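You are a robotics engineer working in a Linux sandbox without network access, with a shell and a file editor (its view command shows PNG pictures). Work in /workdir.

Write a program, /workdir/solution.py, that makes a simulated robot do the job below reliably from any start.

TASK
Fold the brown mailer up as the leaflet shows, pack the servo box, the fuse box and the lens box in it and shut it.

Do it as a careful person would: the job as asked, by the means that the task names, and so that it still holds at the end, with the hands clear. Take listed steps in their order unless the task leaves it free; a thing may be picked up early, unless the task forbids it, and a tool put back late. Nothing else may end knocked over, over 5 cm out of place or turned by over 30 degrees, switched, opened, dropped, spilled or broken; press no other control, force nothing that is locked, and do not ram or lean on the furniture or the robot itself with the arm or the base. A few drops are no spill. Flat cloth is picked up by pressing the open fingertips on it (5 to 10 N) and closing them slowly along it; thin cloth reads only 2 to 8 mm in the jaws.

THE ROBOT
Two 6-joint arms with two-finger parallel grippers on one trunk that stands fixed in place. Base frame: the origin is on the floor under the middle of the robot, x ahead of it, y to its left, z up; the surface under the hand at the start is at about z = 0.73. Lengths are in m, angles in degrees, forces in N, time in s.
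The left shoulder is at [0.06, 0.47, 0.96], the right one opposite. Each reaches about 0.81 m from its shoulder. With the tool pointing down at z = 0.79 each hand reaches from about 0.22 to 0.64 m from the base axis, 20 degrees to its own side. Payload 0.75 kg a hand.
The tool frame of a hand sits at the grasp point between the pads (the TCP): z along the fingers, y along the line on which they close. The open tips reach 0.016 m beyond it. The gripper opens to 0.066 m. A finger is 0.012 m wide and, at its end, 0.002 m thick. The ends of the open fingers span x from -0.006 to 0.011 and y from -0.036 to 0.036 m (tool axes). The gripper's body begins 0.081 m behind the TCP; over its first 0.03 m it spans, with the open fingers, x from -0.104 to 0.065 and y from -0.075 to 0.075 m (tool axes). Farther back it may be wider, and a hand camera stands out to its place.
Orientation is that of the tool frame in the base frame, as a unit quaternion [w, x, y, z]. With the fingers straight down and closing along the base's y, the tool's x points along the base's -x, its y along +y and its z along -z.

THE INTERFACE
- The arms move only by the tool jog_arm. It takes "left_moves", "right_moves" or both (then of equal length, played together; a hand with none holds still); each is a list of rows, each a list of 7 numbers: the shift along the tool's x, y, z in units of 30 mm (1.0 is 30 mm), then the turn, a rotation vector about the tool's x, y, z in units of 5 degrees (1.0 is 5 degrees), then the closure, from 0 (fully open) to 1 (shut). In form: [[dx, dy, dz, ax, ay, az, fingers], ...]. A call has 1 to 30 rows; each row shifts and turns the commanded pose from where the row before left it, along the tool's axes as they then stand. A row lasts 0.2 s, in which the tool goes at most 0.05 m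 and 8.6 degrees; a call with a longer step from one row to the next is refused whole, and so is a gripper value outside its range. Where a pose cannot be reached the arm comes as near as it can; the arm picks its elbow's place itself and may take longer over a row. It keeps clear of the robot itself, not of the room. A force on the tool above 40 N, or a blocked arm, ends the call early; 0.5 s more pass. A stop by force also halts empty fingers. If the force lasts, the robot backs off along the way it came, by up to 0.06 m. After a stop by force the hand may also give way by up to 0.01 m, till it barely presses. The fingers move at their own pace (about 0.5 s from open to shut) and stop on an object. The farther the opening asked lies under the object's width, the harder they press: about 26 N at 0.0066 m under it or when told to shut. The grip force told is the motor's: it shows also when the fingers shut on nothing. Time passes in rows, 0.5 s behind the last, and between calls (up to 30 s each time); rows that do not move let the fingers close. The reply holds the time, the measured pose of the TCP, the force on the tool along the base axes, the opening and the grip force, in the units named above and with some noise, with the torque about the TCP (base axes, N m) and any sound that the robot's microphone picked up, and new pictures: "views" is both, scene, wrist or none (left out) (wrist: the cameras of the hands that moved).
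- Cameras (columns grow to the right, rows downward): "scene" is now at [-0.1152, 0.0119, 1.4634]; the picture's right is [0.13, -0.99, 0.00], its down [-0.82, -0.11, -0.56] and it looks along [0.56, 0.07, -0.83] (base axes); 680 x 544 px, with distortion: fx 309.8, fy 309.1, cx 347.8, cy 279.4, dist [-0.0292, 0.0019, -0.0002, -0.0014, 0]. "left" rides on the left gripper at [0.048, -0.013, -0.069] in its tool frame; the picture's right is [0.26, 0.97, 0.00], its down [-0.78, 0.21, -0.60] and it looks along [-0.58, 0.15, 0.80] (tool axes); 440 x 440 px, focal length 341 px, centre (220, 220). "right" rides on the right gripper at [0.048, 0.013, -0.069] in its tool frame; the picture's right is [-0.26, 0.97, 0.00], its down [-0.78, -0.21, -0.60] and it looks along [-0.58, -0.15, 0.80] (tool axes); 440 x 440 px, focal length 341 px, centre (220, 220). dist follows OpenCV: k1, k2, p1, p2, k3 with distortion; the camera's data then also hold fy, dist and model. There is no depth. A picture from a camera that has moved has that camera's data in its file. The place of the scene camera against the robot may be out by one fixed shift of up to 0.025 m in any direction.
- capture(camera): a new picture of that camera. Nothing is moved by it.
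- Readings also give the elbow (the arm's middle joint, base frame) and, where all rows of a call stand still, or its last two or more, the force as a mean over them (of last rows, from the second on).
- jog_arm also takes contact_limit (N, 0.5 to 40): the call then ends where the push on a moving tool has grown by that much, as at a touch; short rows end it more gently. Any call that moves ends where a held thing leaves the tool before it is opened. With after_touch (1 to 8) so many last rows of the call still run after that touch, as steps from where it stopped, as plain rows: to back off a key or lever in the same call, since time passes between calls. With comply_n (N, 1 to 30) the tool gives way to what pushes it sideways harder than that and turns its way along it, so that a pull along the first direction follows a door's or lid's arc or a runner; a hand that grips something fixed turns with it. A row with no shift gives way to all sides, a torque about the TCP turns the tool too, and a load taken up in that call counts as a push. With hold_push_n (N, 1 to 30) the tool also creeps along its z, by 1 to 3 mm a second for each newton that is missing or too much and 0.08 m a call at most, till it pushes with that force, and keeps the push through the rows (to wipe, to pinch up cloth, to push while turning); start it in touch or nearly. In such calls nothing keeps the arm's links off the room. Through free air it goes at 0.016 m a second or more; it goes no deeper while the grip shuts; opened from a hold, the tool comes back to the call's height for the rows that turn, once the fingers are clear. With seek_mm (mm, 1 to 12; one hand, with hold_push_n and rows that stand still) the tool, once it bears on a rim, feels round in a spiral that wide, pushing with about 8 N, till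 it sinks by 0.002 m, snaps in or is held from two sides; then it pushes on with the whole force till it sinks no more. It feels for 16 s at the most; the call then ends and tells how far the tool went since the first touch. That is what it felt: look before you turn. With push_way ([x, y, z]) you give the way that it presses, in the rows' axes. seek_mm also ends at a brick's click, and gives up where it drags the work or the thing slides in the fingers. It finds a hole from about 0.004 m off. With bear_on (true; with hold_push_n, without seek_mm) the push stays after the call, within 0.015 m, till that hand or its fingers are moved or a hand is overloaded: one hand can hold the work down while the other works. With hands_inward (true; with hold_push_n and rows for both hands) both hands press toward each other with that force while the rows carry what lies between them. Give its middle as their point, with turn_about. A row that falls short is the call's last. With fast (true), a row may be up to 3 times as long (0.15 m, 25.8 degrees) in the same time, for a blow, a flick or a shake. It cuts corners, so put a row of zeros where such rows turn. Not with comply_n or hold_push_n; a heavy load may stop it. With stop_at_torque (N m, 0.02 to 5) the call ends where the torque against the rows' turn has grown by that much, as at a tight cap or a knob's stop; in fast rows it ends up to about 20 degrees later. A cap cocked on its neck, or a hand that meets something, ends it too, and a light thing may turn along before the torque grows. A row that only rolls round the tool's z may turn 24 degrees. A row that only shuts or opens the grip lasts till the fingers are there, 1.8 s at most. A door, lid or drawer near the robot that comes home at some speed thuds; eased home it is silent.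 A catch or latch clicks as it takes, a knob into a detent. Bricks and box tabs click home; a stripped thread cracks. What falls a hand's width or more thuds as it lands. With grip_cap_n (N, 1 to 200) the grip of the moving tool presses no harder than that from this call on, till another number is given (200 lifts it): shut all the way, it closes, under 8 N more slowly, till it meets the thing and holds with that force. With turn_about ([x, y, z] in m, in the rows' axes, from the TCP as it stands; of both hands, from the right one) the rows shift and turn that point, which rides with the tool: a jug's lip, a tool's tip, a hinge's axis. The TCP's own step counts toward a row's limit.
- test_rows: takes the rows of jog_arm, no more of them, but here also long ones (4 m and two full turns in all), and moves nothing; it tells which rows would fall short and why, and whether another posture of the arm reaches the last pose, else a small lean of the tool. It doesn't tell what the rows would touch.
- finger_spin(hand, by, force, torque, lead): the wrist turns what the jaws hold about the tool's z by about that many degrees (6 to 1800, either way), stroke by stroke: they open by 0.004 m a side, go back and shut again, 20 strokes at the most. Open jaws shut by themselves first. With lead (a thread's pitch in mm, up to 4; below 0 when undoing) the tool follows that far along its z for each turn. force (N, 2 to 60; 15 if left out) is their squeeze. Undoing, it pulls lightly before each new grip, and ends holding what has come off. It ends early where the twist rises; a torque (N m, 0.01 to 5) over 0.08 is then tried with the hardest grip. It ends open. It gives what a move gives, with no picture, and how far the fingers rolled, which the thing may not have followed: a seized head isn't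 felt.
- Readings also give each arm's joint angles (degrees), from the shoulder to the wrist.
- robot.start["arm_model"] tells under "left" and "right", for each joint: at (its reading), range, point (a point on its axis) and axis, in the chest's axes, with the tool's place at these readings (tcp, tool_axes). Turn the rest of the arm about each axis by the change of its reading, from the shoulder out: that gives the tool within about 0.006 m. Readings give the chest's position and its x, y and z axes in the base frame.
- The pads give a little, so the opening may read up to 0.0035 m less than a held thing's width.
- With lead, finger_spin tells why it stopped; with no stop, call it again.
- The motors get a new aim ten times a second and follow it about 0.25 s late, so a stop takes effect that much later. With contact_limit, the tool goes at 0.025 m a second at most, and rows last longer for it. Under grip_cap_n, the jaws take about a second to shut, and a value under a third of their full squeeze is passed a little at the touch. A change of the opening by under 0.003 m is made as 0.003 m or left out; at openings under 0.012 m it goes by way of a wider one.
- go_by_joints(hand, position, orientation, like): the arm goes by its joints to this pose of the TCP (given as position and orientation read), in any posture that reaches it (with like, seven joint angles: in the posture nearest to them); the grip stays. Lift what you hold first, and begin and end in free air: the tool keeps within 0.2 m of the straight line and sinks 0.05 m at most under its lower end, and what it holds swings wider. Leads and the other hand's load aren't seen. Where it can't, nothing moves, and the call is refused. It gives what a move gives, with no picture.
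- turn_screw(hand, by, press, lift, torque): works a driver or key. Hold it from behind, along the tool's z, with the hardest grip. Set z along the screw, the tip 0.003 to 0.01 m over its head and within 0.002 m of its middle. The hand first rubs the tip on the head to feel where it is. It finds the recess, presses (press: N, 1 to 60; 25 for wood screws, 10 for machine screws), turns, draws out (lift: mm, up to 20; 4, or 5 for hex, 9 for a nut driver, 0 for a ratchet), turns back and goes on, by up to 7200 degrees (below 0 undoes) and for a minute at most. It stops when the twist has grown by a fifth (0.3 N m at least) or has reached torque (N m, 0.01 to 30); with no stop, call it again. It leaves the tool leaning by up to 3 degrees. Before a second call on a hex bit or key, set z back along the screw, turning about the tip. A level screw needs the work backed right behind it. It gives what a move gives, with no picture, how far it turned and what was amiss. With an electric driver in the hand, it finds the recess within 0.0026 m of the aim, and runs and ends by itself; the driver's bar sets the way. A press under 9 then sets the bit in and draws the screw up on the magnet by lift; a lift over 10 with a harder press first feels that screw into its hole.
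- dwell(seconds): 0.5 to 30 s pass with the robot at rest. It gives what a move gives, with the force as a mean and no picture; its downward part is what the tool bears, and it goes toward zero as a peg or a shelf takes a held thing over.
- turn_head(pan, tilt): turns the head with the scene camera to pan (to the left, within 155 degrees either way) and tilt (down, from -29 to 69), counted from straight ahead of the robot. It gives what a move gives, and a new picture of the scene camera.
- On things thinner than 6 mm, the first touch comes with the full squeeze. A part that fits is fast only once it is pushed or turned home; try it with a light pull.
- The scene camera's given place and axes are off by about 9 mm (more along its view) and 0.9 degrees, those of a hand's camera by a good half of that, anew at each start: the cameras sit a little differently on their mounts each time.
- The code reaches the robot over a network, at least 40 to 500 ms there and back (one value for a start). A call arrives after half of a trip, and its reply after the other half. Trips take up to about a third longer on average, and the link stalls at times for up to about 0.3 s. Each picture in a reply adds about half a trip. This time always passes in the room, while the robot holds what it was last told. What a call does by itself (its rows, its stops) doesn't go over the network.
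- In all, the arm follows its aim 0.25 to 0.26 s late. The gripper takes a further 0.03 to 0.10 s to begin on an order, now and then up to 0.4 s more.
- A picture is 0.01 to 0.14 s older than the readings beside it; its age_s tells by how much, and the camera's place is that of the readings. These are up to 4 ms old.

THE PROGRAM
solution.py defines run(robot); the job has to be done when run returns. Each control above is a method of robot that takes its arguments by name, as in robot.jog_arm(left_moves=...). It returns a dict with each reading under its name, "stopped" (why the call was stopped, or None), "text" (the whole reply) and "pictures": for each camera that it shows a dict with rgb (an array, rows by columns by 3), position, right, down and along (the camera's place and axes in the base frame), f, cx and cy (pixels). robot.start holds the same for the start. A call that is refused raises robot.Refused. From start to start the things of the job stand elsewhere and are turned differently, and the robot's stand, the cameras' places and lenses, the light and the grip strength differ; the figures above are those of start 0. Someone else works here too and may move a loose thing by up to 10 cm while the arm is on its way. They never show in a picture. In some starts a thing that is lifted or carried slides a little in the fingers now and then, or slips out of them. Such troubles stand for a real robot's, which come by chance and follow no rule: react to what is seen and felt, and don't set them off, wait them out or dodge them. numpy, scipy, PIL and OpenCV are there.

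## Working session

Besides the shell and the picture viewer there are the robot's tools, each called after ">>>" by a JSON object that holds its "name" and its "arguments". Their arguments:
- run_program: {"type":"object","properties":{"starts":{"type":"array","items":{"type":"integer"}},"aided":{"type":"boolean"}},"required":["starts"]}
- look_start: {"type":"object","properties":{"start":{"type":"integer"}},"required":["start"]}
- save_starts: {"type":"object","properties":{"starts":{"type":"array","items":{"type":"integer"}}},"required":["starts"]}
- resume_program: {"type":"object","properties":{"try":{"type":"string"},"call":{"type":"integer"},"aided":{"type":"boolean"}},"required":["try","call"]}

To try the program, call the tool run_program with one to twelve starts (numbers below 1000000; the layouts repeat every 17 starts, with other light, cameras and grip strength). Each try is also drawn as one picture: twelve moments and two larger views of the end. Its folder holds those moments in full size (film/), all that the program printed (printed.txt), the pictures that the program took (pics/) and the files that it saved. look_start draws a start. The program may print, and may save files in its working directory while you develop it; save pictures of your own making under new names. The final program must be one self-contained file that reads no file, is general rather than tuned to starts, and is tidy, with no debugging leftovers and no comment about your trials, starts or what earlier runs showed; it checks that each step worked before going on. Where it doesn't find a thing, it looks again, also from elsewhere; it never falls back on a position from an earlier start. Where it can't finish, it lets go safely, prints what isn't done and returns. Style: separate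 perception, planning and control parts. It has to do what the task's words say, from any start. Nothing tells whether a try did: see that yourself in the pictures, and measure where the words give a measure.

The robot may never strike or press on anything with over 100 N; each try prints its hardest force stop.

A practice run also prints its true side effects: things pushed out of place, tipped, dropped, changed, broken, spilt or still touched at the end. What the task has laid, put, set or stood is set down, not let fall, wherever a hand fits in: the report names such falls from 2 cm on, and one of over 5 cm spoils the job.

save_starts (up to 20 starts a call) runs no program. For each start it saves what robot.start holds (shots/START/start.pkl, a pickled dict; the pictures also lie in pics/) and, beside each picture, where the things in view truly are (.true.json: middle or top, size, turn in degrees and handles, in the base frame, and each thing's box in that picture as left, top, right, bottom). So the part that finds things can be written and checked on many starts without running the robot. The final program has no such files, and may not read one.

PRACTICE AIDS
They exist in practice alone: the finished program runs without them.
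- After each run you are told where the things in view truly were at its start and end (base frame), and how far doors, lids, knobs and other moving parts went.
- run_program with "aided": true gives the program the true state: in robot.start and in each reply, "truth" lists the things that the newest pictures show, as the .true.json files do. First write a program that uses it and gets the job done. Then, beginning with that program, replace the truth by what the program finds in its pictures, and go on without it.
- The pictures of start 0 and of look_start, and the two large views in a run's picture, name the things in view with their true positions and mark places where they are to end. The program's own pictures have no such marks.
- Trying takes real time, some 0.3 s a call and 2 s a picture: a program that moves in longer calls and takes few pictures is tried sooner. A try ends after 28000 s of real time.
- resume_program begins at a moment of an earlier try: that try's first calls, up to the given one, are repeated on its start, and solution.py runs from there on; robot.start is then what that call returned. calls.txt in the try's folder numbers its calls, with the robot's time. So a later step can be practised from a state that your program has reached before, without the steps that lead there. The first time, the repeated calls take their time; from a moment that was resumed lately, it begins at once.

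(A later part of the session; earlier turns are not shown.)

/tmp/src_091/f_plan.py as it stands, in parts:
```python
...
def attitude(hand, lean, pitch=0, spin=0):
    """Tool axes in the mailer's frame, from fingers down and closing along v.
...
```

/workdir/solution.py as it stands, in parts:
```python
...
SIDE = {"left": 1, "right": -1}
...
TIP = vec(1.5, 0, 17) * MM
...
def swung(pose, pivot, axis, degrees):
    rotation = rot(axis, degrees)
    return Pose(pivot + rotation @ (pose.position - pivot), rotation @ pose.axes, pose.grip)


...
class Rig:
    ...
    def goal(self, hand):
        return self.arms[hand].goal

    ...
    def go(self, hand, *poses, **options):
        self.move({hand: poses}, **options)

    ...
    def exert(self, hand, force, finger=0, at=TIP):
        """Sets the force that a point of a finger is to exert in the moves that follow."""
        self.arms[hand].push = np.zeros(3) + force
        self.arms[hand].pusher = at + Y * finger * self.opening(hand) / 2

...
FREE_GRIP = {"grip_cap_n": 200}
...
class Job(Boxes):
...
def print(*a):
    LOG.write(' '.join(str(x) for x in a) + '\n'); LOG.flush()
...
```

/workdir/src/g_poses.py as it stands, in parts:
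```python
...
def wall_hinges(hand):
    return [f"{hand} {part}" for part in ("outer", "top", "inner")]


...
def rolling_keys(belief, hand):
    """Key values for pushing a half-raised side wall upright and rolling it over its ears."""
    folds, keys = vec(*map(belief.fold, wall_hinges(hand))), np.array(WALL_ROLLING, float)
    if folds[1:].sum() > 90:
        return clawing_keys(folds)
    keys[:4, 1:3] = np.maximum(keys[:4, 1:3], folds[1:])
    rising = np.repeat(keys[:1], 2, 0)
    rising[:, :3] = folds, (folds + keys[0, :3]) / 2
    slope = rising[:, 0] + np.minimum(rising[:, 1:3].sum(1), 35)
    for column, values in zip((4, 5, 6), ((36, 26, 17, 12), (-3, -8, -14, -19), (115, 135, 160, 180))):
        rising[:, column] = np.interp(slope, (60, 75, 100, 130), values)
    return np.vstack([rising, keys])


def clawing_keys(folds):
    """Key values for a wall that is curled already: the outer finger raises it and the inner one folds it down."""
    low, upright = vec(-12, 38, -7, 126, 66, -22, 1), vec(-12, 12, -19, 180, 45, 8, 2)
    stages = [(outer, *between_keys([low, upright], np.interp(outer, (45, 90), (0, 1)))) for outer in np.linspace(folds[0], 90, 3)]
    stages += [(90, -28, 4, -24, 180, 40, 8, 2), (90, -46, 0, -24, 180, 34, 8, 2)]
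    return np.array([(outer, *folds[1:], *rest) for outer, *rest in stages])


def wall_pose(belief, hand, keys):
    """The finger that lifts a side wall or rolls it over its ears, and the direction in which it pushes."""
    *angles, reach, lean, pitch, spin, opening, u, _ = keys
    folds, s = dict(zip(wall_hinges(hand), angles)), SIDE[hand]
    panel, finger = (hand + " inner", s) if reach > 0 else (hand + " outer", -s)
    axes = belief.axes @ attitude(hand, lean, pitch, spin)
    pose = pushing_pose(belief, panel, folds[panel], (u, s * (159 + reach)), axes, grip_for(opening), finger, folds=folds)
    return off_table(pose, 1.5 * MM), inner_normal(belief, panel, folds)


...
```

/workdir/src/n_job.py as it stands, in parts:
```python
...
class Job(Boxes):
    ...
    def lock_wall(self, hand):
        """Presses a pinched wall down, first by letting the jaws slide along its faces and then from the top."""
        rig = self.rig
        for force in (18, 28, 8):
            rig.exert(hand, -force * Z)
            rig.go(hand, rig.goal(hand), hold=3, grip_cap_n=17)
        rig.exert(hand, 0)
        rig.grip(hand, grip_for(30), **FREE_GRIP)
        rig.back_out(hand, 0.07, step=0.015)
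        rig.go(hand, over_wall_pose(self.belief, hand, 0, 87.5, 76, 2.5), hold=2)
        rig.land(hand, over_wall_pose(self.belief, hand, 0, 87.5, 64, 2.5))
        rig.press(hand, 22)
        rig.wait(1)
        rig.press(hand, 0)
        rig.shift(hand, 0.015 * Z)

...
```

>>> {"name": "resume_program", "arguments": {"try": "092_start6", "call": 488, "aided": true}}

```text
start 6: the program ran to its end; ended at 1268 s after 56 calls; force stops 0; side effects: none; picture: runs/096_start6/film.png
truly, at the start (base frame, m): brown mailer middle [0.344, 0.061, 0.731], turned -100.0 degrees; servo box middle [0.464, -0.163, 0.739], turned 73.0 degrees; brown mailer inside top [0.348, 0.061, 0.733], turned -100.0 degrees; fuse box middle [0.3, 0.353, 0.739], turned -173.0 degrees; lens box middle [0.423, 0.326, 0.739], turned 26.0 degrees; measuring glass middle [0.405, 0.43, 0.763], turned -70.0 degrees; brown mailer right outer wall middle [0.322, -0.06, 0.731], turned to -0.0 degrees (shut 90.0, open 0.0); brown mailer right front ear middle [0.241, -0.037, 0.731], turned to -0.0 degrees (shut 90.0, open 0.0); brown mailer right wall top middle [0.317, -0.092, 0.731], turned to 0.0 degrees (shut 90.0, open 0.0); brown mailer right inner wall middle [0.311, -0.124, 0.731], turned to 0.0 degrees (shut 90.0, open 0.0); hopper cover middle [0.3, 0.495, 0.742], turned -90.0 degrees; brown mailer left inner wall middle [0.377, 0.247, 0.731], turned to 0.0 degrees (shut 90.0, open 0.0); brown mailer right back ear middle [0.407, -0.067, 0.731], turned to 0.0 degrees (shut 90.0, open 0.0); brown mailer left wall top middle [0.371, 0.215, 0.731], turned to 0.0 degrees (shut 90.0, open 0.0); brown mailer front wall middle [0.26, 0.076, 0.731], turned to 0.0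 degrees (shut 90.0, open 0.0); glass cradle middle [0.51, 0.435, 0.742], turned -90.0 degrees
truly, at the end (base frame, m): brown mailer middle [0.374, 0.005, 0.731], turned -89.0 degrees; servo box middle [0.484, -0.182, 0.739], turned 0.0 degrees; brown mailer inside top [0.378, 0.005, 0.733], turned -89.0 degrees; fuse box middle [0.3, 0.353, 0.739], turned -173.0 degrees; lens box middle [0.423, 0.326, 0.739], turned 26.0 degrees; hopper cover middle [0.3, 0.495, 0.742], turned -90.0 degrees; measuring glass middle [0.405, 0.43, 0.763], turned -70.0 degrees; clamp knob middle [0.28, 0.615, 0.741], turned -90.0 degrees; swing arm middle [0.359, 0.612, 0.741], turned -96.0 degrees; glass cradle middle [0.51, 0.435, 0.742], turned -90.0 degrees; brown mailer right inner wall middle [0.377, -0.181, 0.744], turned to 24.2 degrees (shut 90.0, open 0.0); brown mailer right wall top middle [0.376, -0.151, 0.732], turned to -0.2 degrees (shut 90.0, open 0.0); brown mailer left lid wing middle [0.434, 0.109, 0.846], turned to 1.6 degrees (shut 90.0, open 0.0); brown mailer right lid wing middle [0.437, -0.098, 0.846], turned to 0.3 degrees (shut 90.0, open 0.0); stand base middle [0.49, 0.605, 0.741], turned -90.0 degrees; brown mailer left wall top middle [0.373, 0.095, 0.791], turned to 88.1 degrees (shut 90.0, open 0.0)
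truly, parts that move: brown mailer right outer wall turns from 90 (shut) to 0 (open) degrees: -0 at the start, -0 to 0.8 on the way, 0.5 at the end; brown mailer right front ear turns from 90 (shut) to 0 (open) degrees: -0 at the start, -0 to 98.7 on the way, 96.4 at the end; brown mailer right wall top turns from 90 (shut) to 0 (open) degrees: 0 at the start, -0.2 to 0 on the way, -0.2 at the end; brown mailer right inner wall turns from 90 (shut) to 0 (open) degrees: 0 at the start, 0 to 24.2 on the way, 24.2 at the end; brown mailer left inner wall turns from 90 (shut) to 0 (open) degrees: 0 at the start, 0 to 110.9 on the way, 91.2 at the end; brown mailer right back ear turns from 90 (shut) to 0 (open) degrees: 0 at the start, 0 to 85.2 on the way, 83.1 at the end; brown mailer left wall top turns from 90 (shut) to 0 (open) degrees: 0 at the start, 0 to 88.2 on the way, 88.1 at the end; brown mailer front wall turns from 90 (shut) to 0 (open) degrees: 0 at the start, 0 to 92.4 on the way, 87.4 at the end
DONE
```

```bash
cd /workdir; grep -E "push_wall|pinch_wall|lock_wall|While|RESULT|near" runs/096_start6/log.txt | sed 's/lock_side.fold_wall.//' | cut -c1-150 | head -40
```

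```text
#509 push_wall l:0,102,61 e-2,-2,-0 F-1,1,-6 w60.0/0 | M372,11,0 f=88 b=85 lfe=89 lbe=88 lo=62 lt=57 li=51 rfe=92 rbe=78 ri=24
#510 push_wall l:0,90,64 e-3,-2,0 F-5,6,3 w54.3/0 | M372,11,0 f=88 b=85 lfe=89 lbe=88 lo=73 lt=57 li=51 rfe=92 rbe=78 ri=24
#511 push_wall l:0,79,63 e-4,-3,-0 F-5,6,1 w48.8/1 | M372,11,0 f=88 b=85 lfe=89 lbe=89 lo=84 lt=57 li=51 rfe=92 rbe=78 ri=24
#512 push_wall l:3,72,59 e-4,-0,-2 F-6,10,2 w46.7/1 | M373,11,-1 f=88 b=85 lfe=90 lbe=90 lo=90 lt=57 li=51 rfe=91 rbe=78
#513 push_wall l:7,74,51 e0,1,0 F-4,11,5 w42.1/2 | M374,11,-1 f=88 b=85 lfe=90 lbe=90 lo=90 lt=58 li=51 rfe=91 rbe=78
#514 push_wall l:9,75,43 e2,0,1 F-2,10,5 w39.8/1 | M374,10,-1 f=88 b=85 lfe=90 lbe=90 lo=90 lt=66 li=58 rfe=91 rbe=78
#515 push_wall l:10,76,34 e3,0,2 F-4,10,5 w37.0/3 | M374,10,-1 f=88 b=85 lfe=90 lbe=90 lo=90 lt=72 li=65 rfe=91 rbe=78
#516 push_wall l:11,77,25 e2,-0,3 F-2,8,4 w35.9/2 | M374,10,-1 f=88 b=86 lfe=90 lbe=90 lo=90 lt=76 li=69 rfe=91 rbe=78
#517 pinch_wall l:10,80,16 e2,-3,3 F4,-8,-4 w22.3/1 | M375,5,0 f=88 b=86 lfe=89 lbe=89 lo=89 lt=83 li=84 rfe=98 rbe=84
#518 pinch_wall l:11,84,16 e3,-1,4 F4,-6,0 w8.3/20 | M376,4,0 f=88 b=86 lfe=90 lbe=90 lo=90 lt=69 li=111 rfe=99 rbe=85
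#519 pinch_wall l:9,84,16 e1,-5,4 F6,-10,-1 w8.5/21 | M375,4,0 f=88 b=86 lfe=90 lbe=90 lo=90 lt=69 li=111 rfe=98 rbe=84
#520 fold_wall/pinch_wall/press l:9,84,16 e1,-5,4 F1,-5,4 w8.5/21 | M375,4,0 f=88 b=86 lfe=90 lbe=90 lo=90 lt=69 li=111 rfe=98 rbe=84
#521 fold_wall/pinch_wall/press l:9,84,16 e0,-5,4 F3,-6,12 w8.5/20 | M375,4,0 f=88 b=86 lfe=90 lbe=90 lo=90 lt=69 li=111 rfe=98 rbe=84
#522 lock_wall l:9,84,15 e0,-5,3 F4,-5,19 w8.5/20 | M375,4,0 f=88 b=86 lfe=90 lbe=90 lo=90 lt=71 li=109 rfe=98 rbe=83
#523 lock_wall l:9,85,15 e1,-5,3 F4,-5,26 w8.5/21 | M375,4,0 f=88 b=86 lfe=90 lbe=90 lo=90 lt=76 li=104 rfe=98 rbe=83
#524 lock_wall l:8,85,15 e0,-5,3 F1,-3,-1 w8.5/21 | M374,5,0 f=88 b=86 lfe=90 lbe=90 lo=90 lt=77 li=103 rfe=98 rbe=83
#525 fold_wall/lock_wall/grip l:9,88,16 e1,-2,4 F-1,0,-2 w30.6/0 | M374,5,0 f=88 b=86 lfe=90 lbe=90 lo=90 lt=78 li=102 rfe=98 rbe=83 ri=24
#526 fold_wall/lock_wall/back_out l:-21,90,76 e-1,0,0 F4,-7,-3 w30.6/0 | M374,5,1 f=88 b=86 lfe=90 lbe=90 lo=90 lt=78 li=101 rfe=98 rbe=83 ri=24
#527 lock_wall l:1,90,76 e1,2,0 F-4,6,2 w3.0/0 | M374,5,1 f=88 b=86 lfe=90 lbe=90 lo=90 lt=78 li=101 rfe=98 rbe=83 ri=24
#528 fold_wall/lock_wall/land l:-0,85,65 e0,-1,1 F-2,5,2 w3.0/0 | M374,5,1 f=88 b=86 lfe=90 lbe=90 lo=90 lt=78 li=101 rfe=98 rbe=83 ri=24
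#529 fold_wall/lock_wall/press l:-1,85,63 e-0,-1,-1 F6,-6,11 w3.0/1 | M374,5,1 f=88 b=87 lfe=90 lbe=90 lo=90 lt=81 li=98 rfe=98 rbe=83 ri=24 !! heard:
#530 fold_wall/lock_wall/press l:-1,85,62 e0,-1,-2 F6,-7,22 w3.5/1 | M374,5,1 f=88 b=87 lfe=90 lbe=90 lo=90 lt=86 li=93 rfe=98 rbe=83 ri=24
#531 fold_wall/lock_wall/wait | M374,5,1 f=88 b=87 lfe=90 lbe=90 lo=89 lt=88 li=91 rfe=98 rbe=83 ri=24
#532 fold_wall/lock_wall/press l:-0,84,64 e0,-1,0 F2,-2,-4 w3.0/0 | M374,5,1 f=88 b=87 lfe=90 lbe=90 lo=90 lt=88 li=91 rfe=98 rbe=83 ri=24
#533 lock_wall l:-2,86,78 e-1,0,-1 F-0,0,-5 w3.0/0 | M374,5,1 f=88 b=87 lfe=90 lbe=90 lo=90 lt=88 li=91 rfe=98 rbe=83 ri=24
RESULT DONE t=1268 cpu=9 M374,5,1 f=88 lfe=90 lt=88 ri=24
```

>>> {"name": "resume_program", "arguments": {"try": "092_start13", "call": 498, "aided": true}}

```text
start 13: the program ran to its end; ended at 1469 s after 131 calls; force stops 0; side effects: none; picture: runs/097_start13/film.png
truly, at the start (base frame, m): brown mailer middle [0.256, 0.061, 0.731], turned -86.0 degrees; servo box middle [0.302, -0.264, 0.739], turned -111.0 degrees; brown mailer inside top [0.26, 0.061, 0.733], turned -86.0 degrees; fuse box middle [0.25, 0.341, 0.739], turned 63.0 degrees; lens box middle [0.479, 0.257, 0.739], turned -28.0 degrees; brown mailer right outer wall middle [0.264, -0.062, 0.731], turned to -0.0 degrees (shut 90.0, open 0.0); brown mailer right wall top middle [0.266, -0.095, 0.731], turned to 0.0 degrees (shut 90.0, open 0.0); brown mailer right back ear middle [0.348, -0.048, 0.731], turned to 0.0 degrees (shut 90.0, open 0.0); brown mailer right inner wall middle [0.268, -0.127, 0.731], turned to 0.0 degrees (shut 90.0, open 0.0); brown mailer back wall middle [0.342, 0.066, 0.731], turned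 to -0.0 degrees (shut 90.0, open 0.0); brown mailer right lid wing middle [0.434, -0.032, 0.731], turned to 0.0 degrees (shut 90.0, open 0.0); brown mailer left back ear middle [0.334, 0.181, 0.731], turned to 0.0 degrees (shut 90.0, open 0.0); brown mailer lid middle [0.426, 0.072, 0.731], turned to -0.0 degrees (shut 90.0, open 0.0); measuring glass middle [0.355, 0.38, 0.763], turned -70.0 degrees; brown mailer left inner wall middle [0.244, 0.249, 0.731], turned to 0.0 degrees (shut 90.0, open 0.0); brown mailer left wall top middle [0.246, 0.216, 0.731], turned to 0.0 degrees (shut 90.0, open 0.0)
truly, at the end (base frame, m): brown mailer middle [0.374, -0.018, 0.731], turned -94.0 degrees; servo box middle [0.523, -0.257, 0.739], turned -90.0 degrees; brown mailer inside top [0.378, -0.019, 0.733], turned -94.0 degrees; fuse box middle [0.25, 0.341, 0.739], turned 63.0 degrees; lens box middle [0.479, 0.257, 0.739], turned -28.0 degrees; measuring glass middle [0.355, 0.38, 0.763], turned -70.0 degrees; hopper cover middle [0.25, 0.445, 0.742], turned -90.0 degrees; clamp knob middle [0.23, 0.565, 0.741], turned -90.0 degrees; swing arm middle [0.309, 0.562, 0.741], turned -96.0 degrees; glass cradle middle [0.46, 0.385, 0.742], turned -90.0 degrees; stand base middle [0.44, 0.555, 0.741], turned -90.0 degrees; brown mailer right wall top middle [0.365, -0.149, 0.781], turned to 34.5 degrees (shut 90.0, open 0.0); brown mailer left inner wall middle [0.387, 0.168, 0.742], turned to 17.7 degrees (shut 90.0, open 0.0); brown mailer right inner wall middle [0.367, -0.121, 0.792], turned to 79.7 degrees (shut 90.0, open 0.0); brown mailer right lid wing middle [0.443, -0.127, 0.845], turned to 1.6 degrees (shut 90.0, open 0.0); brown mailer right outer wall middle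 [0.367, -0.13, 0.755], turned to 51.1 degrees (shut 90.0, open 0.0)
truly, parts that move: brown mailer right outer wall turns from 90 (shut) to 0 (open) degrees: -0 at the start, -0 to 90.5 on the way, 51.1 at the end; brown mailer right wall top turns from 90 (shut) to 0 (open) degrees: 0 at the start, 0 to 61.4 on the way, 34.5 at the end; brown mailer right back ear turns from 90 (shut) to 0 (open) degrees: 0 at the start, 0 to 90 on the way, 84.5 at the end; brown mailer right inner wall turns from 90 (shut) to 0 (open) degrees: 0 at the start, 0 to 122.9 on the way, 79.7 at the end; brown mailer back wall turns from 90 (shut) to 0 (open) degrees: -0 at the start, -0 to 89.3 on the way, 80.2 at the end; brown mailer right lid wing turns from 90 (shut) to 0 (open) degrees: 0 at the start, 0 to 1.7 on the way, 1.6 at the end; brown mailer left back ear turns from 90 (shut) to 0 (open) degrees: 0 at the start, 0 to 95.4 on the way, 87.7 at the end; brown mailer lid turns from 90 (shut) to 0 (open) degrees: -0 at the start, -0.5 to -0 on the way, -0.1 at the end
STOPPED in fold and lock one side wall: lock the right wall
```

```bash
cd /workdir; grep -E "push_wall|pinch_wall|lock_wall|While|RESULT|near" runs/097_start13/log.txt | sed 's/lock_side.fold_wall.//; s/fold_wall.//' | cut -c1-150 | head -60
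```

```text
#520 push_wall r:0,-103,59 e-3,3,0 F-1,-2,-5 w59.0/0 | M376,-26,-2 f=88 b=87 lfe=98 lbe=85 rfe=87 rbe=86 ro=60 rt=33 ri=80
#521 push_wall r:1,-91,63 e-2,2,0 F-4,-6,1 w56.1/0 | M376,-26,-2 f=88 b=87 lfe=98 lbe=85 rfe=87 rbe=87 ro=70 rt=33 ri=80
#522 push_wall r:0,-79,62 e-4,3,-0 F-4,-7,2 w50.4/1 | M376,-26,-2 f=88 b=87 lfe=98 lbe=85 rfe=89 rbe=88 ro=82 rt=33 ri=80
#523 push_wall r:3,-72,57 e-3,1,-2 F-5,-10,2 w44.9/2 | M376,-26,-1 f=88 b=87 lfe=98 lbe=85 rfe=90 rbe=90 ro=90 rt=33 ri=80
#524 push_wall r:7,-73,50 e0,0,0 F-4,-10,4 w42.4/2 | M376,-26,-1 f=88 b=87 lfe=98 lbe=85 rfe=90 rbe=90 ro=90 rt=33 ri=79
#525 push_wall r:9,-74,41 e1,0,1 F-4,-9,4 w39.9/1 | M376,-26,-1 f=88 b=87 lfe=98 lbe=85 rfe=90 rbe=90 ro=90 rt=36 ri=89
#526 push_wall r:9,-75,32 e2,1,2 F-4,-8,5 w36.7/1 | M376,-25,-1 f=88 b=87 lfe=98 lbe=86 rfe=90 rbe=90 ro=90 rt=39 ri=99
#527 push_wall r:10,-77,23 e2,1,2 F-4,-10,5 w34.0/2 | M376,-25,-1 f=88 b=87 lfe=98 lbe=86 rfe=90 rbe=90 ro=90 rt=41 ri=107
#528 pinch_wall r:11,-82,16 e3,2,3 F4,8,-4 w22.1/1 | M377,-23,-2 f=88 b=87 lfe=101 lbe=89 rfe=90 rbe=90 ro=90 rt=45 ri=120
#529 pinch_wall r:12,-85,15 e4,0,3 F4,7,-1 w8.0/33 | M377,-21,-2 f=88 b=87 lfe=103 lbe=91 rfe=90 rbe=90 ro=90 rt=57 ri=123
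#530 pinch_wall r:11,-86,15 e3,4,3 F5,10,-1 w8.0/33 | M377,-22,-2 f=88 b=87 lfe=103 lbe=91 rfe=90 rbe=90 ro=90 rt=58 ri=121
#531 pinch_wall/press r:11,-86,15 e3,4,3 F4,6,8 w8.0/33 | M377,-22,-2 f=88 b=87 lfe=103 lbe=90 rfe=90 rbe=90 ro=90 rt=58 ri=121
#532 pinch_wall/press r:11,-86,15 e3,4,3 F3,5,12 w8.0/34 | M377,-22,-2 f=88 b=87 lfe=103 lbe=90 rfe=90 rbe=90 ro=90 rt=59 ri=121
#533 lock_wall r:11,-85,15 e3,4,3 F6,7,20 w8.4/18 | M377,-22,-2 f=88 b=87 lfe=103 lbe=90 rfe=90 rbe=90 ro=90 rt=60 ri=120
#534 lock_wall r:10,-85,14 e2,4,2 F6,7,24 w8.4/18 | M377,-22,-2 f=88 b=87 lfe=103 lbe=90 rfe=90 rbe=90 ro=90 rt=61 ri=119
#535 lock_wall r:10,-86,14 e2,4,2 F2,4,0 w8.4/18 | M377,-22,-2 f=88 b=87 lfe=103 lbe=90 rfe=90 rbe=90 ro=90 rt=61 ri=118
#536 lock_wall/grip r:11,-86,15 e3,3,3 F-1,2,-3 w30.4/0 | M377,-22,-2 f=88 b=87 lfe=103 lbe=90 rfe=90 rbe=90 ro=90 rt=50 ri=116
#537 lock_wall/back_out r:-21,-90,77 e-0,-0,1 F4,6,-3 w30.4/0 | M375,-23,-3 f=88 b=87 lfe=102 lbe=88 rfe=89 rbe=86 ro=52 rt=34 ri=80
#538 lock_wall r:1,-90,76 e0,-2,0 F-5,-7,1 w2.7/0 | M375,-23,-3 f=88 b=87 lfe=102 lbe=88 rfe=89 rbe=86 ro=52 rt=34 ri=80
#539 lock_wall/land r:0,-86,64 e1,-1,0 F-2,-6,4 w2.7/0 | M375,-23,-3 f=88 b=87 lfe=102 lbe=88 rfe=89 rbe=86 ro=52 rt=34 ri=83
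#540 lock_wall/press r:-1,-86,61 e0,-1,-3 F4,4,8 w2.9/0 | M375,-23,-3 f=88 b=87 lfe=102 lbe=88 rfe=89 rbe=86 ro=51 rt=35 ri=86
#541 lock_wall/press r:-1,-87,61 e-0,-1,-3 F5,6,19 w2.9/1 | M375,-23,-3 f=88 b=87 lfe=102 lbe=88 rfe=89 rbe=85 ro=51 rt=35 ri=86
#542 lock_wall/wait | M375,-23,-3 f=88 b=87 lfe=102 lbe=87 rfe=89 rbe=85 ro=51 rt=35 ri=86
#543 lock_wall/press r:-0,-83,66 e0,2,2 F2,2,-4 w2.7/0 | M375,-23,-3 f=88 b=87 lfe=102 lbe=88 rfe=89 rbe=85 ro=51 rt=35 ri=83
#544 lock_wall r:-1,-86,78 e-1,-0,-1 F0,-1,-4 w2.7/0 | M375,-23,-3 f=88 b=87 lfe=102 lbe=88 rfe=89 rbe=85 ro=51 rt=34 ri=80
While trying to lock the right wall: the wall's tabs have not caught.
#584 push_wall r:-1,-102,61 e-4,2,1 F1,0,-2 w58.4/1 | M375,-22,-3 f=91 b=87 lfe=101 lbe=90 rfe=89 rbe=86 ro=61 rt=34 ri=80
#585 push_wall r:-0,-90,64 e-3,2,1 F-4,-5,2 w55.4/1 | M375,-22,-3 f=91 b=87 lfe=101 lbe=90 rfe=89 rbe=87 ro=71 rt=34 ri=80
#586 push_wall r:-1,-78,63 e-5,4,1 F-6,-7,2 w49.8/0 | M375,-22,-3 f=91 b=87 lfe=101 lbe=90 rfe=89 rbe=89 ro=84 rt=34 ri=80
#587 push_wall r:2,-72,58 e-4,1,-1 F-6,-10,2 w44.5/2 | M375,-22,-3 f=91 b=87 lfe=101 lbe=90 rfe=90 rbe=90 ro=90 rt=34 ri=80
#588 push_wall r:6,-73,50 e-1,0,1 F-4,-10,4 w41.8/2 | M376,-22,-3 f=91 b=87 lfe=101 lbe=90 rfe=90 rbe=90 ro=90 rt=34 ri=79
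#589 push_wall r:7,-74,42 e-1,0,2 F-4,-10,4 w39.3/2 | M376,-22,-3 f=91 b=87 lfe=101 lbe=90 rfe=90 rbe=90 ro=90 rt=37 ri=88
#590 push_wall r:8,-76,33 e0,0,3 F-3,-10,4 w35.7/2 | M376,-22,-3 f=91 b=87 lfe=101 lbe=91 rfe=90 rbe=90 ro=90 rt=40 ri=98
#591 push_wall r:9,-78,24 e1,-0,3 F-3,-10,5 w32.3/2 | M376,-22,-3 f=91 b=86 lfe=101 lbe=91 rfe=90 rbe=90 ro=90 rt=43 ri=106
#592 pinch_wall r:11,-83,16 e3,0,4 F3,6,-5 w23.1/1 | M376,-20,-3 f=91 b=87 lfe=103 lbe=93 rfe=90 rbe=90 ro=90 rt=46 ri=118
#593 pinch_wall r:11,-86,15 e3,-1,3 F5,6,0 w8.0/33 | M376,-19,-3 f=91 b=87 lfe=105 lbe=95 rfe=90 rbe=90 ro=90 rt=56 ri=123
#594 pinch_wall r:11,-86,16 e3,3,3 F5,9,-0 w8.0/33 | M376,-19,-3 f=91 b=87 lfe=106 lbe=95 rfe=90 rbe=90 ro=90 rt=58 ri=121
#595 pinch_wall/press r:10,-86,16 e3,3,3 F1,2,7 w8.0/33 | M376,-19,-3 f=91 b=87 lfe=106 lbe=95 rfe=90 rbe=90 ro=90 rt=58 ri=121
#596 pinch_wall/press r:10,-86,16 e3,3,3 F4,7,12 w8.0/33 | M376,-19,-3 f=91 b=87 lfe=106 lbe=95 rfe=90 rbe=90 ro=90 rt=59 ri=121
#597 lock_wall r:10,-86,15 e2,3,3 F6,8,17 w8.4/17 | M376,-19,-3 f=91 b=87 lfe=105 lbe=95 rfe=90 rbe=90 ro=90 rt=60 ri=120
#598 lock_wall r:10,-86,15 e2,3,3 F6,7,24 w8.4/18 | M376,-19,-3 f=91 b=87 lfe=105 lbe=95 rfe=90 rbe=90 ro=90 rt=61 ri=119
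#599 lock_wall r:10,-86,15 e2,3,3 F2,5,-0 w8.4/18 | M376,-19,-3 f=91 b=87 lfe=106 lbe=95 rfe=90 rbe=90 ro=90 rt=61 ri=118
#600 lock_wall/grip r:10,-88,15 e3,2,3 F2,5,-4 w30.7/1 | M376,-19,-3 f=91 b=87 lfe=106 lbe=95 rfe=90 rbe=90 ro=90 rt=51 ri=117
#601 lock_wall/back_out r:-22,-90,77 e-2,0,1 F3,6,-4 w30.4/0 | M375,-19,-4 f=91 b=87 lfe=106 lbe=95 rfe=89 rbe=86 ro=52 rt=34 ri=80
#602 lock_wall r:2,-92,75 e1,-5,-1 F-4,-7,2 w2.7/0 | M375,-19,-4 f=91 b=87 lfe=106 lbe=95 rfe=89 rbe=86 ro=52 rt=34 ri=80
#603 lock_wall/land r:-2,-85,65 e-0,-2,1 F-3,-6,2 w2.7/0 | M375,-19,-4 f=91 b=87 lfe=106 lbe=95 rfe=89 rbe=86 ro=52 rt=35 ri=83
#604 lock_wall/press r:-3,-86,61 e-1,-3,-3 F5,6,10 w2.9/0 | M375,-19,-4 f=91 b=87 lfe=106 lbe=95 rfe=89 rbe=86 ro=52 rt=35 ri=85
#605 lock_wall/press r:-3,-86,61 e-1,-3,-3 F5,6,21 w3.2/1 | M375,-19,-4 f=91 b=87 lfe=106 lbe=94 rfe=89 rbe=86 ro=51 rt=35 ri=85
#606 lock_wall/wait | M375,-19,-4 f=91 b=87 lfe=106 lbe=94 rfe=89 rbe=86 ro=51 rt=35 ri=85
#607 lock_wall/press r:-2,-85,65 e-1,-2,1 F-0,-1,-4 w2.7/0 | M375,-19,-4 f=91 b=87 lfe=106 lbe=95 rfe=89 rbe=84 ro=51 rt=35 ri=83
#608 lock_wall r:-3,-84,81 e-2,-1,2 F-1,-1,-4 w2.7/0 | M375,-19,-4 f=91 b=87 lfe=106 lbe=95 rfe=89 rbe=84 ro=51 rt=35 ri=80
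While trying to lock the right wall: the wall's tabs have not caught.
RESULT STOPPED in fold and lock one side wall: lock the right wall t=1468 cpu=80 M374,-18,-4 li=18 ro=51 rt=34 ri=80
```

```bash
cd /workdir; dev/E <<'X'
sub('g_poses.py','''    if folds[1:].sum() > 90:
        return clawing_keys(folds)
''','''    if folds[1] > 48:
        return clawing_keys(folds)
    if folds[1:].sum() > 75:
        keys[:4, 3] = -3, -2, -1, -1
''','''    panel, finger = (hand + " inner", s) if reach > 0 else (hand + " outer", -s)
    axes = belief.axes @ attitude(hand, lean, pitch, spin)
''','''    part = np.searchsorted((-6.7, 0), reach)
    panel, finger, axes = wall_hinges(hand)[part], s if part else -s, belief.axes @ attitude(hand, lean, pitch, spin)
''')
X
python3 dev/mk.py 7 092_start6 488 092_start13 498 RETRIES=2
```

```text
resume 092_start6 call 488 t 1164.9
resume 092_start13 call 498 t 1148.5
```

>>> {"name": "resume_program", "arguments": {"try": "092_start13", "call": 498, "aided": true}}

```text
start 13: the program ran to its end; ended at 1440 s after 100 calls; force stops 0; side effects: none; picture: runs/098_start13/film.png
truly, at the start (base frame, m): brown mailer middle [0.256, 0.061, 0.731], turned -86.0 degrees; servo box middle [0.302, -0.264, 0.739], turned -111.0 degrees; brown mailer inside top [0.26, 0.061, 0.733], turned -86.0 degrees; fuse box middle [0.25, 0.341, 0.739], turned 63.0 degrees; lens box middle [0.479, 0.257, 0.739], turned -28.0 degrees; brown mailer right outer wall middle [0.264, -0.062, 0.731], turned to -0.0 degrees (shut 90.0, open 0.0); brown mailer right wall top middle [0.266, -0.095, 0.731], turned to 0.0 degrees (shut 90.0, open 0.0); brown mailer right back ear middle [0.348, -0.048, 0.731], turned to 0.0 degrees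 (shut 90.0, open 0.0); brown mailer right inner wall middle [0.268, -0.127, 0.731], turned to 0.0 degrees (shut 90.0, open 0.0); brown mailer back wall middle [0.342, 0.066, 0.731], turned to -0.0 degrees (shut 90.0, open 0.0); brown mailer right lid wing middle [0.434, -0.032, 0.731], turned to 0.0 degrees (shut 90.0, open 0.0); brown mailer left back ear middle [0.334, 0.181, 0.731], turned to 0.0 degrees (shut 90.0, open 0.0); brown mailer lid middle [0.426, 0.072, 0.731], turned to -0.0 degrees (shut 90.0, open 0.0); measuring glass middle [0.355, 0.38, 0.763], turned -70.0 degrees; brown mailer left inner wall middle [0.244, 0.249, 0.731], turned to 0.0 degrees (shut 90.0, open 0.0); brown mailer left wall top middle [0.246, 0.216, 0.731], turned to 0.0 degrees (shut 90.0, open 0.0)
truly, at the end (base frame, m): brown mailer middle [0.376, -0.026, 0.731], turned -92.0 degrees; servo box middle [0.523, -0.257, 0.739], turned -90.0 degrees; brown mailer inside top [0.38, -0.026, 0.733], turned -92.0 degrees; fuse box middle [0.25, 0.341, 0.739], turned 63.0 degrees; lens box middle [0.479, 0.257, 0.739], turned -28.0 degrees; measuring glass middle [0.355, 0.38, 0.763], turned -70.0 degrees; hopper cover middle [0.25, 0.445, 0.742], turned -90.0 degrees; clamp knob middle [0.23, 0.565, 0.741], turned -90.0 degrees; swing arm middle [0.309, 0.562, 0.741], turned -96.0 degrees; glass cradle middle [0.46, 0.385, 0.742], turned -90.0 degrees; stand base middle [0.44, 0.555, 0.741], turned -90.0 degrees; brown mailer right inner wall middle [0.372, -0.14, 0.79], turned to 78.7 degrees (shut 90.0, open 0.0); brown mailer left inner wall middle [0.383, 0.161, 0.741], turned to 17.7 degrees (shut 90.0, open 0.0); brown mailer right lid wing middle [0.448, -0.132, 0.845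], turned to 1.6 degrees (shut 90.0, open 0.0); brown mailer right outer wall middle [0.372, -0.141, 0.751], turned to 40.8 degrees (shut 90.0, open 0.0); brown mailer right front ear middle [0.336, -0.114, 0.763], turned to 90.0 degrees (shut 90.0, open 0.0)
truly, parts that move: brown mailer right outer wall turns from 90 (shut) to 0 (open) degrees: -0 at the start, -0 to 90.3 on the way, 40.8 at the end; brown mailer right wall top turns from 90 (shut) to 0 (open) degrees: 0 at the start, 0 to 34.2 on the way, 31.9 at the end; brown mailer right back ear turns from 90 (shut) to 0 (open) degrees: 0 at the start, 0 to 89.8 on the way, 86.4 at the end; brown mailer right inner wall turns from 90 (shut) to 0 (open) degrees: 0 at the start, 0 to 83.4 on the way, 78.7 at the end; brown mailer back wall turns from 90 (shut) to 0 (open) degrees: -0 at the start, -0 to 88.7 on the way, 80.2 at the end; brown mailer right lid wing turns from 90 (shut) to 0 (open) degrees: 0 at the start, 0 to 1.7 on the way, 1.6 at the end; brown mailer left back ear turns from 90 (shut) to 0 (open) degrees: 0 at the start, 0 to 87.7 on the way, 87.7 at the end; brown mailer lid turns from 90 (shut) to 0 (open) degrees: -0 at the start, -0.6 to -0 on the way, -0 at the end
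STOPPED in fold and lock one side wall: lock the right wall
```

```bash
cd /workdir; grep -E "push_wall|pinch_wall|While|RESULT|heard" runs/098_start13/log.txt | sed 's/lock_side.fold_wall.//; s/fold_wall.//; s/ f=.* ro=/ ro=/' | cut -c1-150 | head -50
```

```text
#520 push_wall r:-0,-138,50 e-2,7,3 F0,-1,-5 w33.8/0 | M375,-26,-2 ro=64 rt=33 ri=80
#521 push_wall r:1,-129,57 e-3,6,3 F-2,-3,-2 w33.8/0 | M375,-26,-2 ro=74 rt=33 ri=80
#522 push_wall r:4,-117,61 e-2,6,2 F-3,-7,2 w33.6/0 | M375,-26,-2 ro=81 rt=33 ri=80
#523 push_wall r:7,-106,62 e-2,5,1 F-3,-6,2 w33.8/0 | M375,-26,-2 ro=90 rt=33 ri=80
#524 push_wall r:1,-99,62 e-8,10,0 F-3,-7,1 w33.8/0 | M375,-26,-2 ro=68 rt=33 ri=79
#525 push_wall r:-3,-94,62 e-12,14,-2 F-3,-6,3 w33.8/0 | M375,-26,-2 ro=73 rt=33 ri=79
While trying to lock the right wall: the wall does not give way.
#565 push_wall r:-2,-137,52 e-4,4,1 F-0,-2,-4 w33.8/0 | M376,-26,-2 ro=65 rt=33 ri=80
#566 push_wall r:0,-126,57 e-4,6,0 F-3,-6,2 w33.8/0 | M376,-26,-2 ro=52 rt=33 ri=80
#567 push_wall r:2,-117,60 e-5,5,-0 F-4,-5,2 w33.8/0 | M376,-26,-2 ro=52 rt=33 ri=80
#568 push_wall r:4,-107,61 e-5,3,-1 F-5,-6,2 w33.8/0 | M376,-26,-2 ro=54 rt=34 ri=81
#569 push_wall r:-1,-100,63 e-10,10,-1 F-3,-5,1 w33.8/0 | M376,-26,-2 ro=54 rt=34 ri=82
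#570 push_wall r:-5,-94,63 e-14,15,-2 F-3,-7,2 w33.8/0 | M376,-26,-2 ro=54 rt=34 ri=83
While trying to lock the right wall: the wall does not give way.
RESULT STOPPED in fold and lock one side wall: lock the right wall t=1440 cpu=98 M376,-26,-2 li=18 ro=41 rt=32 ri=79
```

```bash
cd /workdir; dev/E <<'X'
sub('g_poses.py','''    if folds[1] > 48:
        return clawing_keys(folds)
    if folds[1:].sum() > 75:
        keys[:4, 3] = -3, -2, -1, -1
''','''    if folds[1:].sum() > 90:
        return clawing_keys(folds)
''','''    part = np.searchsorted((-6.7, 0), reach)
    panel, finger, axes = wall_hinges(hand)[part], s if part else -s, belief.axes @ attitude(hand, lean, pitch, spin)
''','''    panel, finger = (hand + " inner", s) if reach > 0 else (hand + " outer", -s)
    axes = belief.axes @ attitude(hand, lean, pitch, spin)
''')
X
python3 dev/mk.py 7 092_start6 488 092_start13 498 RETRIES=1; cat >> solution.py <<'X'
_lw=Job.lock_wall
def lock_wall(self,hand):
    rig=self.rig; s=SIDE[hand]
    for force,cap,n in ((28,17,3),(35,17,2),(28,12,2),(35,12,2),(28,8,2)):
        rig.exert(hand,-force*Z); print('TRY',force,cap)
        for _ in range(n): rig.go(hand,rig.goal(hand),hold=12,grip_cap_n=cap)
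    base=rig.goal(hand)
    rig.exert(hand,-15*Z)
    for lean in (-4,-8,-12,-6,0):
        print('LEAN',lean)
        rig.go(hand,swung(base,base.position+base.axes@TIP,self.belief.axes@X*s,-lean),hold=5,**FREE_GRIP)
    _lw(self,hand)
Job.lock_wall=lock_wall
X
```

```text
resume 092_start6 call 488 t 1164.9
resume 092_start13 call 498 t 1148.5
```

>>> {"name": "resume_program", "arguments": {"try": "092_start13", "call": 498, "aided": true}}

```text
start 13: the program ran to its end; ended at 1355 s after 83 calls; force stops 0; side effects: none; picture: runs/099_start13/film.png
truly, at the start (base frame, m): brown mailer middle [0.256, 0.061, 0.731], turned -86.0 degrees; servo box middle [0.302, -0.264, 0.739], turned -111.0 degrees; brown mailer inside top [0.26, 0.061, 0.733], turned -86.0 degrees; fuse box middle [0.25, 0.341, 0.739], turned 63.0 degrees; lens box middle [0.479, 0.257, 0.739], turned -28.0 degrees; brown mailer right outer wall middle [0.264, -0.062, 0.731], turned to -0.0 degrees (shut 90.0, open 0.0); brown mailer right wall top middle [0.266, -0.095, 0.731], turned to 0.0 degrees (shut 90.0, open 0.0); brown mailer right back ear middle [0.348, -0.048, 0.731], turned to 0.0 degrees (shut 90.0, open 0.0); brown mailer right inner wall middle [0.268, -0.127, 0.731], turned to 0.0 degrees (shut 90.0, open 0.0); brown mailer back wall middle [0.342, 0.066, 0.731], turned to -0.0 degrees (shut 90.0, open 0.0); brown mailer right lid wing middle [0.434, -0.032, 0.731], turned to 0.0 degrees (shut 90.0, open 0.0); brown mailer left back ear middle [0.334, 0.181, 0.731], turned to 0.0 degrees (shut 90.0, open 0.0); brown mailer lid middle [0.426, 0.072, 0.731], turned to -0.0 degrees (shut 90.0, open 0.0); measuring glass middle [0.355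, 0.38, 0.763], turned -70.0 degrees; brown mailer left inner wall middle [0.244, 0.249, 0.731], turned to 0.0 degrees (shut 90.0, open 0.0); brown mailer left wall top middle [0.246, 0.216, 0.731], turned to 0.0 degrees (shut 90.0, open 0.0)
truly, at the end (base frame, m): brown mailer middle [0.374, -0.024, 0.731], turned -94.0 degrees; servo box middle [0.523, -0.257, 0.739], turned -90.0 degrees; brown mailer inside top [0.378, -0.024, 0.733], turned -94.0 degrees; fuse box middle [0.25, 0.341, 0.739], turned 63.0 degrees; lens box middle [0.479, 0.257, 0.739], turned -28.0 degrees; measuring glass middle [0.355, 0.38, 0.763], turned -70.0 degrees; hopper cover middle [0.25, 0.445, 0.742], turned -90.0 degrees; clamp knob middle [0.23, 0.565, 0.741], turned -90.0 degrees; swing arm middle [0.309, 0.562, 0.741], turned -96.0 degrees; glass cradle middle [0.46, 0.385, 0.742], turned -90.0 degrees; stand base middle [0.44, 0.555, 0.741], turned -90.0 degrees; brown mailer right wall top middle [0.365, -0.154, 0.781], turned to 40.1 degrees (shut 90.0, open 0.0); brown mailer right inner wall middle [0.367, -0.126, 0.79], turned to 77.5 degrees (shut 90.0, open 0.0); brown mailer right lid wing middle [0.44, -0.132, 0.845], turned to 1.6 degrees (shut 90.0, open 0.0); brown mailer left inner wall middle [0.387, 0.162, 0.742], turned to 17.7 degrees (shut 90.0, open 0.0); brown mailer right outer wall middle [0.366, -0.136, 0.755], turned to 51.0 degrees (shut 90.0, open 0.0)
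truly, parts that move: brown mailer right outer wall turns from 90 (shut) to 0 (open) degrees: -0 at the start, -0 to 90.5 on the way, 51 at the end; brown mailer right wall top turns from 90 (shut) to 0 (open) degrees: 0 at the start, 0 to 74 on the way, 40.1 at the end; brown mailer right back ear turns from 90 (shut) to 0 (open) degrees: 0 at the start, 0 to 90.1 on the way, 84.9 at the end; brown mailer right inner wall turns from 90 (shut) to 0 (open) degrees: 0 at the start, 0 to 123.1 on the way, 77.5 at the end; brown mailer back wall turns from 90 (shut) to 0 (open) degrees: -0 at the start, -0 to 88.9 on the way, 81.4 at the end; brown mailer right lid wing turns from 90 (shut) to 0 (open) degrees: 0 at the start, 0 to 1.7 on the way, 1.6 at the end; brown mailer left back ear turns from 90 (shut) to 0 (open) degrees: 0 at the start, 0 to 95.3 on the way, 87.6 at the end; brown mailer lid turns from 90 (shut) to 0 (open) degrees: -0 at the start, -0.6 to -0 on the way, 0 at the end
STOPPED in fold and lock one side wall: lock the right wall
```

```bash
cd /workdir; grep -E "TRY|LEAN|lock_wall|pinch_wall|While|RESULT|heard" runs/099_start13/log.txt | sed 's/lock_side.fold_wall.//; s/fold_wall.//; s/ f=.* ro=/ ro=/' | cut -c1-150 | head -50
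```

```text
#528 pinch_wall r:11,-82,15 e3,1,3 F4,7,-4 w21.8/0 | M377,-22,-2 ro=90 rt=47 ri=120
#529 pinch_wall r:11,-85,15 e3,1,3 F4,7,-0 w8.0/33 | M377,-20,-2 ro=90 rt=56 ri=123
#530 pinch_wall r:11,-85,15 e3,5,3 F5,11,-1 w8.0/33 | M377,-20,-2 ro=90 rt=58 ri=122
#531 pinch_wall/press r:11,-85,15 e3,5,3 F2,3,5 w8.2/33 | M377,-20,-2 ro=90 rt=58 ri=121
#532 pinch_wall/press r:10,-85,15 e2,5,3 F4,6,11 w8.2/34 | M377,-20,-2 ro=90 rt=58 ri=121
TRY 28 17
#533 lock_wall r:10,-85,14 e2,5,2 F5,6,23 w8.4/18 | M377,-20,-2 ro=90 rt=62 ri=118
#534 lock_wall r:10,-85,14 e2,5,2 F6,6,24 w8.4/18 | M377,-21,-2 ro=90 rt=64 ri=116
#535 lock_wall r:10,-85,13 e2,5,1 F5,6,24 w8.4/18 | M377,-21,-2 ro=90 rt=66 ri=114
TRY 35 17
#536 lock_wall r:8,-85,10 e0,4,-2 F7,10,25 w8.4/18 | M377,-21,-2 ro=90 rt=69 ri=111
#537 lock_wall r:8,-85,9 e0,4,-3 F7,10,25 w8.6/18 | M376,-21,-2 ro=90 rt=72 ri=108
TRY 28 12
#538 lock_wall r:6,-86,8 e-2,4,-4 F5,8,9 w8.6/11 | M376,-21,-3 ro=90 rt=73 ri=107
#539 lock_wall r:6,-86,8 e-2,4,-4 F4,7,9 w8.6/11 | M376,-22,-3 ro=90 rt=73 ri=107
TRY 35 12
#540 lock_wall r:2,-88,1 e-6,2,-10 F5,8,20 w8.8/11 | M374,-23,-3 ro=90 rt=74 ri=106
#541 lock_wall r:2,-88,1 e-6,2,-10 F4,8,23 w8.8/11 | M374,-23,-3 ro=90 rt=74 ri=106
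TRY 28 8
#542 lock_wall r:2,-88,2 e-6,2,-10 F4,8,5 w9.0/7 | M374,-23,-3 ro=90 rt=73 ri=107
#543 lock_wall r:2,-88,2 e-6,2,-10 F4,8,6 w9.0/8 | M374,-23,-3 ro=90 rt=73 ri=108
LEAN -4
#544 lock_wall r:1,-89,3 e-7,1,-9 F-1,-2,3 w8.4/32 | M374,-24,-4 ro=90 rt=72 ri=108
LEAN -8
#545 lock_wall r:0,-89,2 e-7,1,-9 F-3,-4,6 w9.2/33 | M374,-24,-4 ro=90 rt=73 ri=107
LEAN -12
#546 lock_wall r:2,-90,5 e-5,0,-6 F-7,-12,14 w11.3/34 | M375,-23,-3,t1 ro=90 rt=73 ri=108
LEAN -6
#547 lock_wall r:2,-88,3 e-5,2,-8 F5,11,-2 w8.8/34 | M375,-23,-3 ro=90 rt=71 ri=109
LEAN 0
#548 lock_wall r:1,-88,3 e-7,2,-9 F7,14,-4 w8.2/33 | M374,-24,-4 ro=90 rt=65 ri=114
#549 lock_wall/lock_wall r:1,-88,3 e-7,2,-9 F2,8,9 w8.4/17 | M374,-24,-4 ro=90 rt=65 ri=115
#550 lock_wall/lock_wall r:1,-88,3 e-7,2,-9 F3,6,16 w8.4/17 | M374,-24,-4 ro=90 rt=66 ri=114
#551 lock_wall/lock_wall r:2,-89,5 e-6,1,-7 F0,3,-6 w8.4/17 | M374,-24,-4 ro=90 rt=66 ri=114
#552 lock_wall/lock_wall/grip r:7,-87,14 e-1,2,2 F-1,0,-5 w30.7/0 | M374,-24,-4 ro=89 rt=56 ri=110
#553 lock_wall/lock_wall/back_out r:-22,-90,76 e-2,-0,-0 F3,6,-4 w30.4/0 | M374,-24,-4 ro=52 rt=41 ri=77
#554 lock_wall/lock_wall r:0,-89,76 e0,-2,-0 F-5,-6,2 w3.2/0 | M374,-24,-4 ro=52 rt=41 ri=77
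#555 lock_wall/lock_wall/land r:-0,-86,63 e0,-0,-1 F-3,-6,2 w2.9/0 | M374,-24,-4 ro=52 rt=41 ri=78
#556 lock_wall/lock_wall/press r:-1,-87,62 e-1,-1,-2 F4,3,6 w3.4/1 | M374,-24,-4 ro=51 rt=42 ri=79
#557 lock_wall/lock_wall/press r:-1,-87,61 e-1,-1,-3 F5,4,17 w3.8/2 | M374,-24,-4 ro=51 rt=42 ri=79
#558 lock_wall/lock_wall/wait | M374,-24,-4 ro=51 rt=41 ri=80
#559 lock_wall/lock_wall/press r:1,-85,65 e1,0,1 F1,2,-4 w3.2/0 | M374,-24,-4 ro=51 rt=41 ri=80
#560 lock_wall/lock_wall r:-1,-86,80 e-1,-1,1 F-0,-0,-5 w3.2/0 | M374,-24,-4 ro=51 rt=41 ri=80
While trying to lock the right wall: the wall's tabs have not caught.
RESULT STOPPED in fold and lock one side wall: lock the right wall t=1355 cpu=43 M374,-24,-4 li=18 ro=51 rt=40 ri=78
```

```bash
cd /workdir; dev/E <<'X'
sub('n_job.py','''        for force in (18, 28, 8):
            rig.exert(hand, -force * Z)
            rig.go(hand, rig.goal(hand), hold=3, grip_cap_n=17)
''','''        for force, hold in ((18, 3), (28, 3), (34, 12), (8, 3)):
            rig.exert(hand, -force * Z)
            rig.go(hand, rig.goal(hand), hold=hold, grip_cap_n=17)
''')
X
export OMP_NUM_THREADS=1; python3 dev/dry.py -q 99 1 5 2>&1 | tail -6 | cut -c1-200; python3 dev/mk.py 99 RETRIES=8; cp -r src /tmp/src_100
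```

```text
While trying to lock the left wall: the wall does not give way.
While trying to lock the left wall: the wall does not give way.
While trying to lock the left wall: the wall does not give way.
While trying to lock the left wall: the wall does not give way.
  FAILED fold and lock one side wall could not lock the left wall
  calls 378 sim 911s cpu 21s
```

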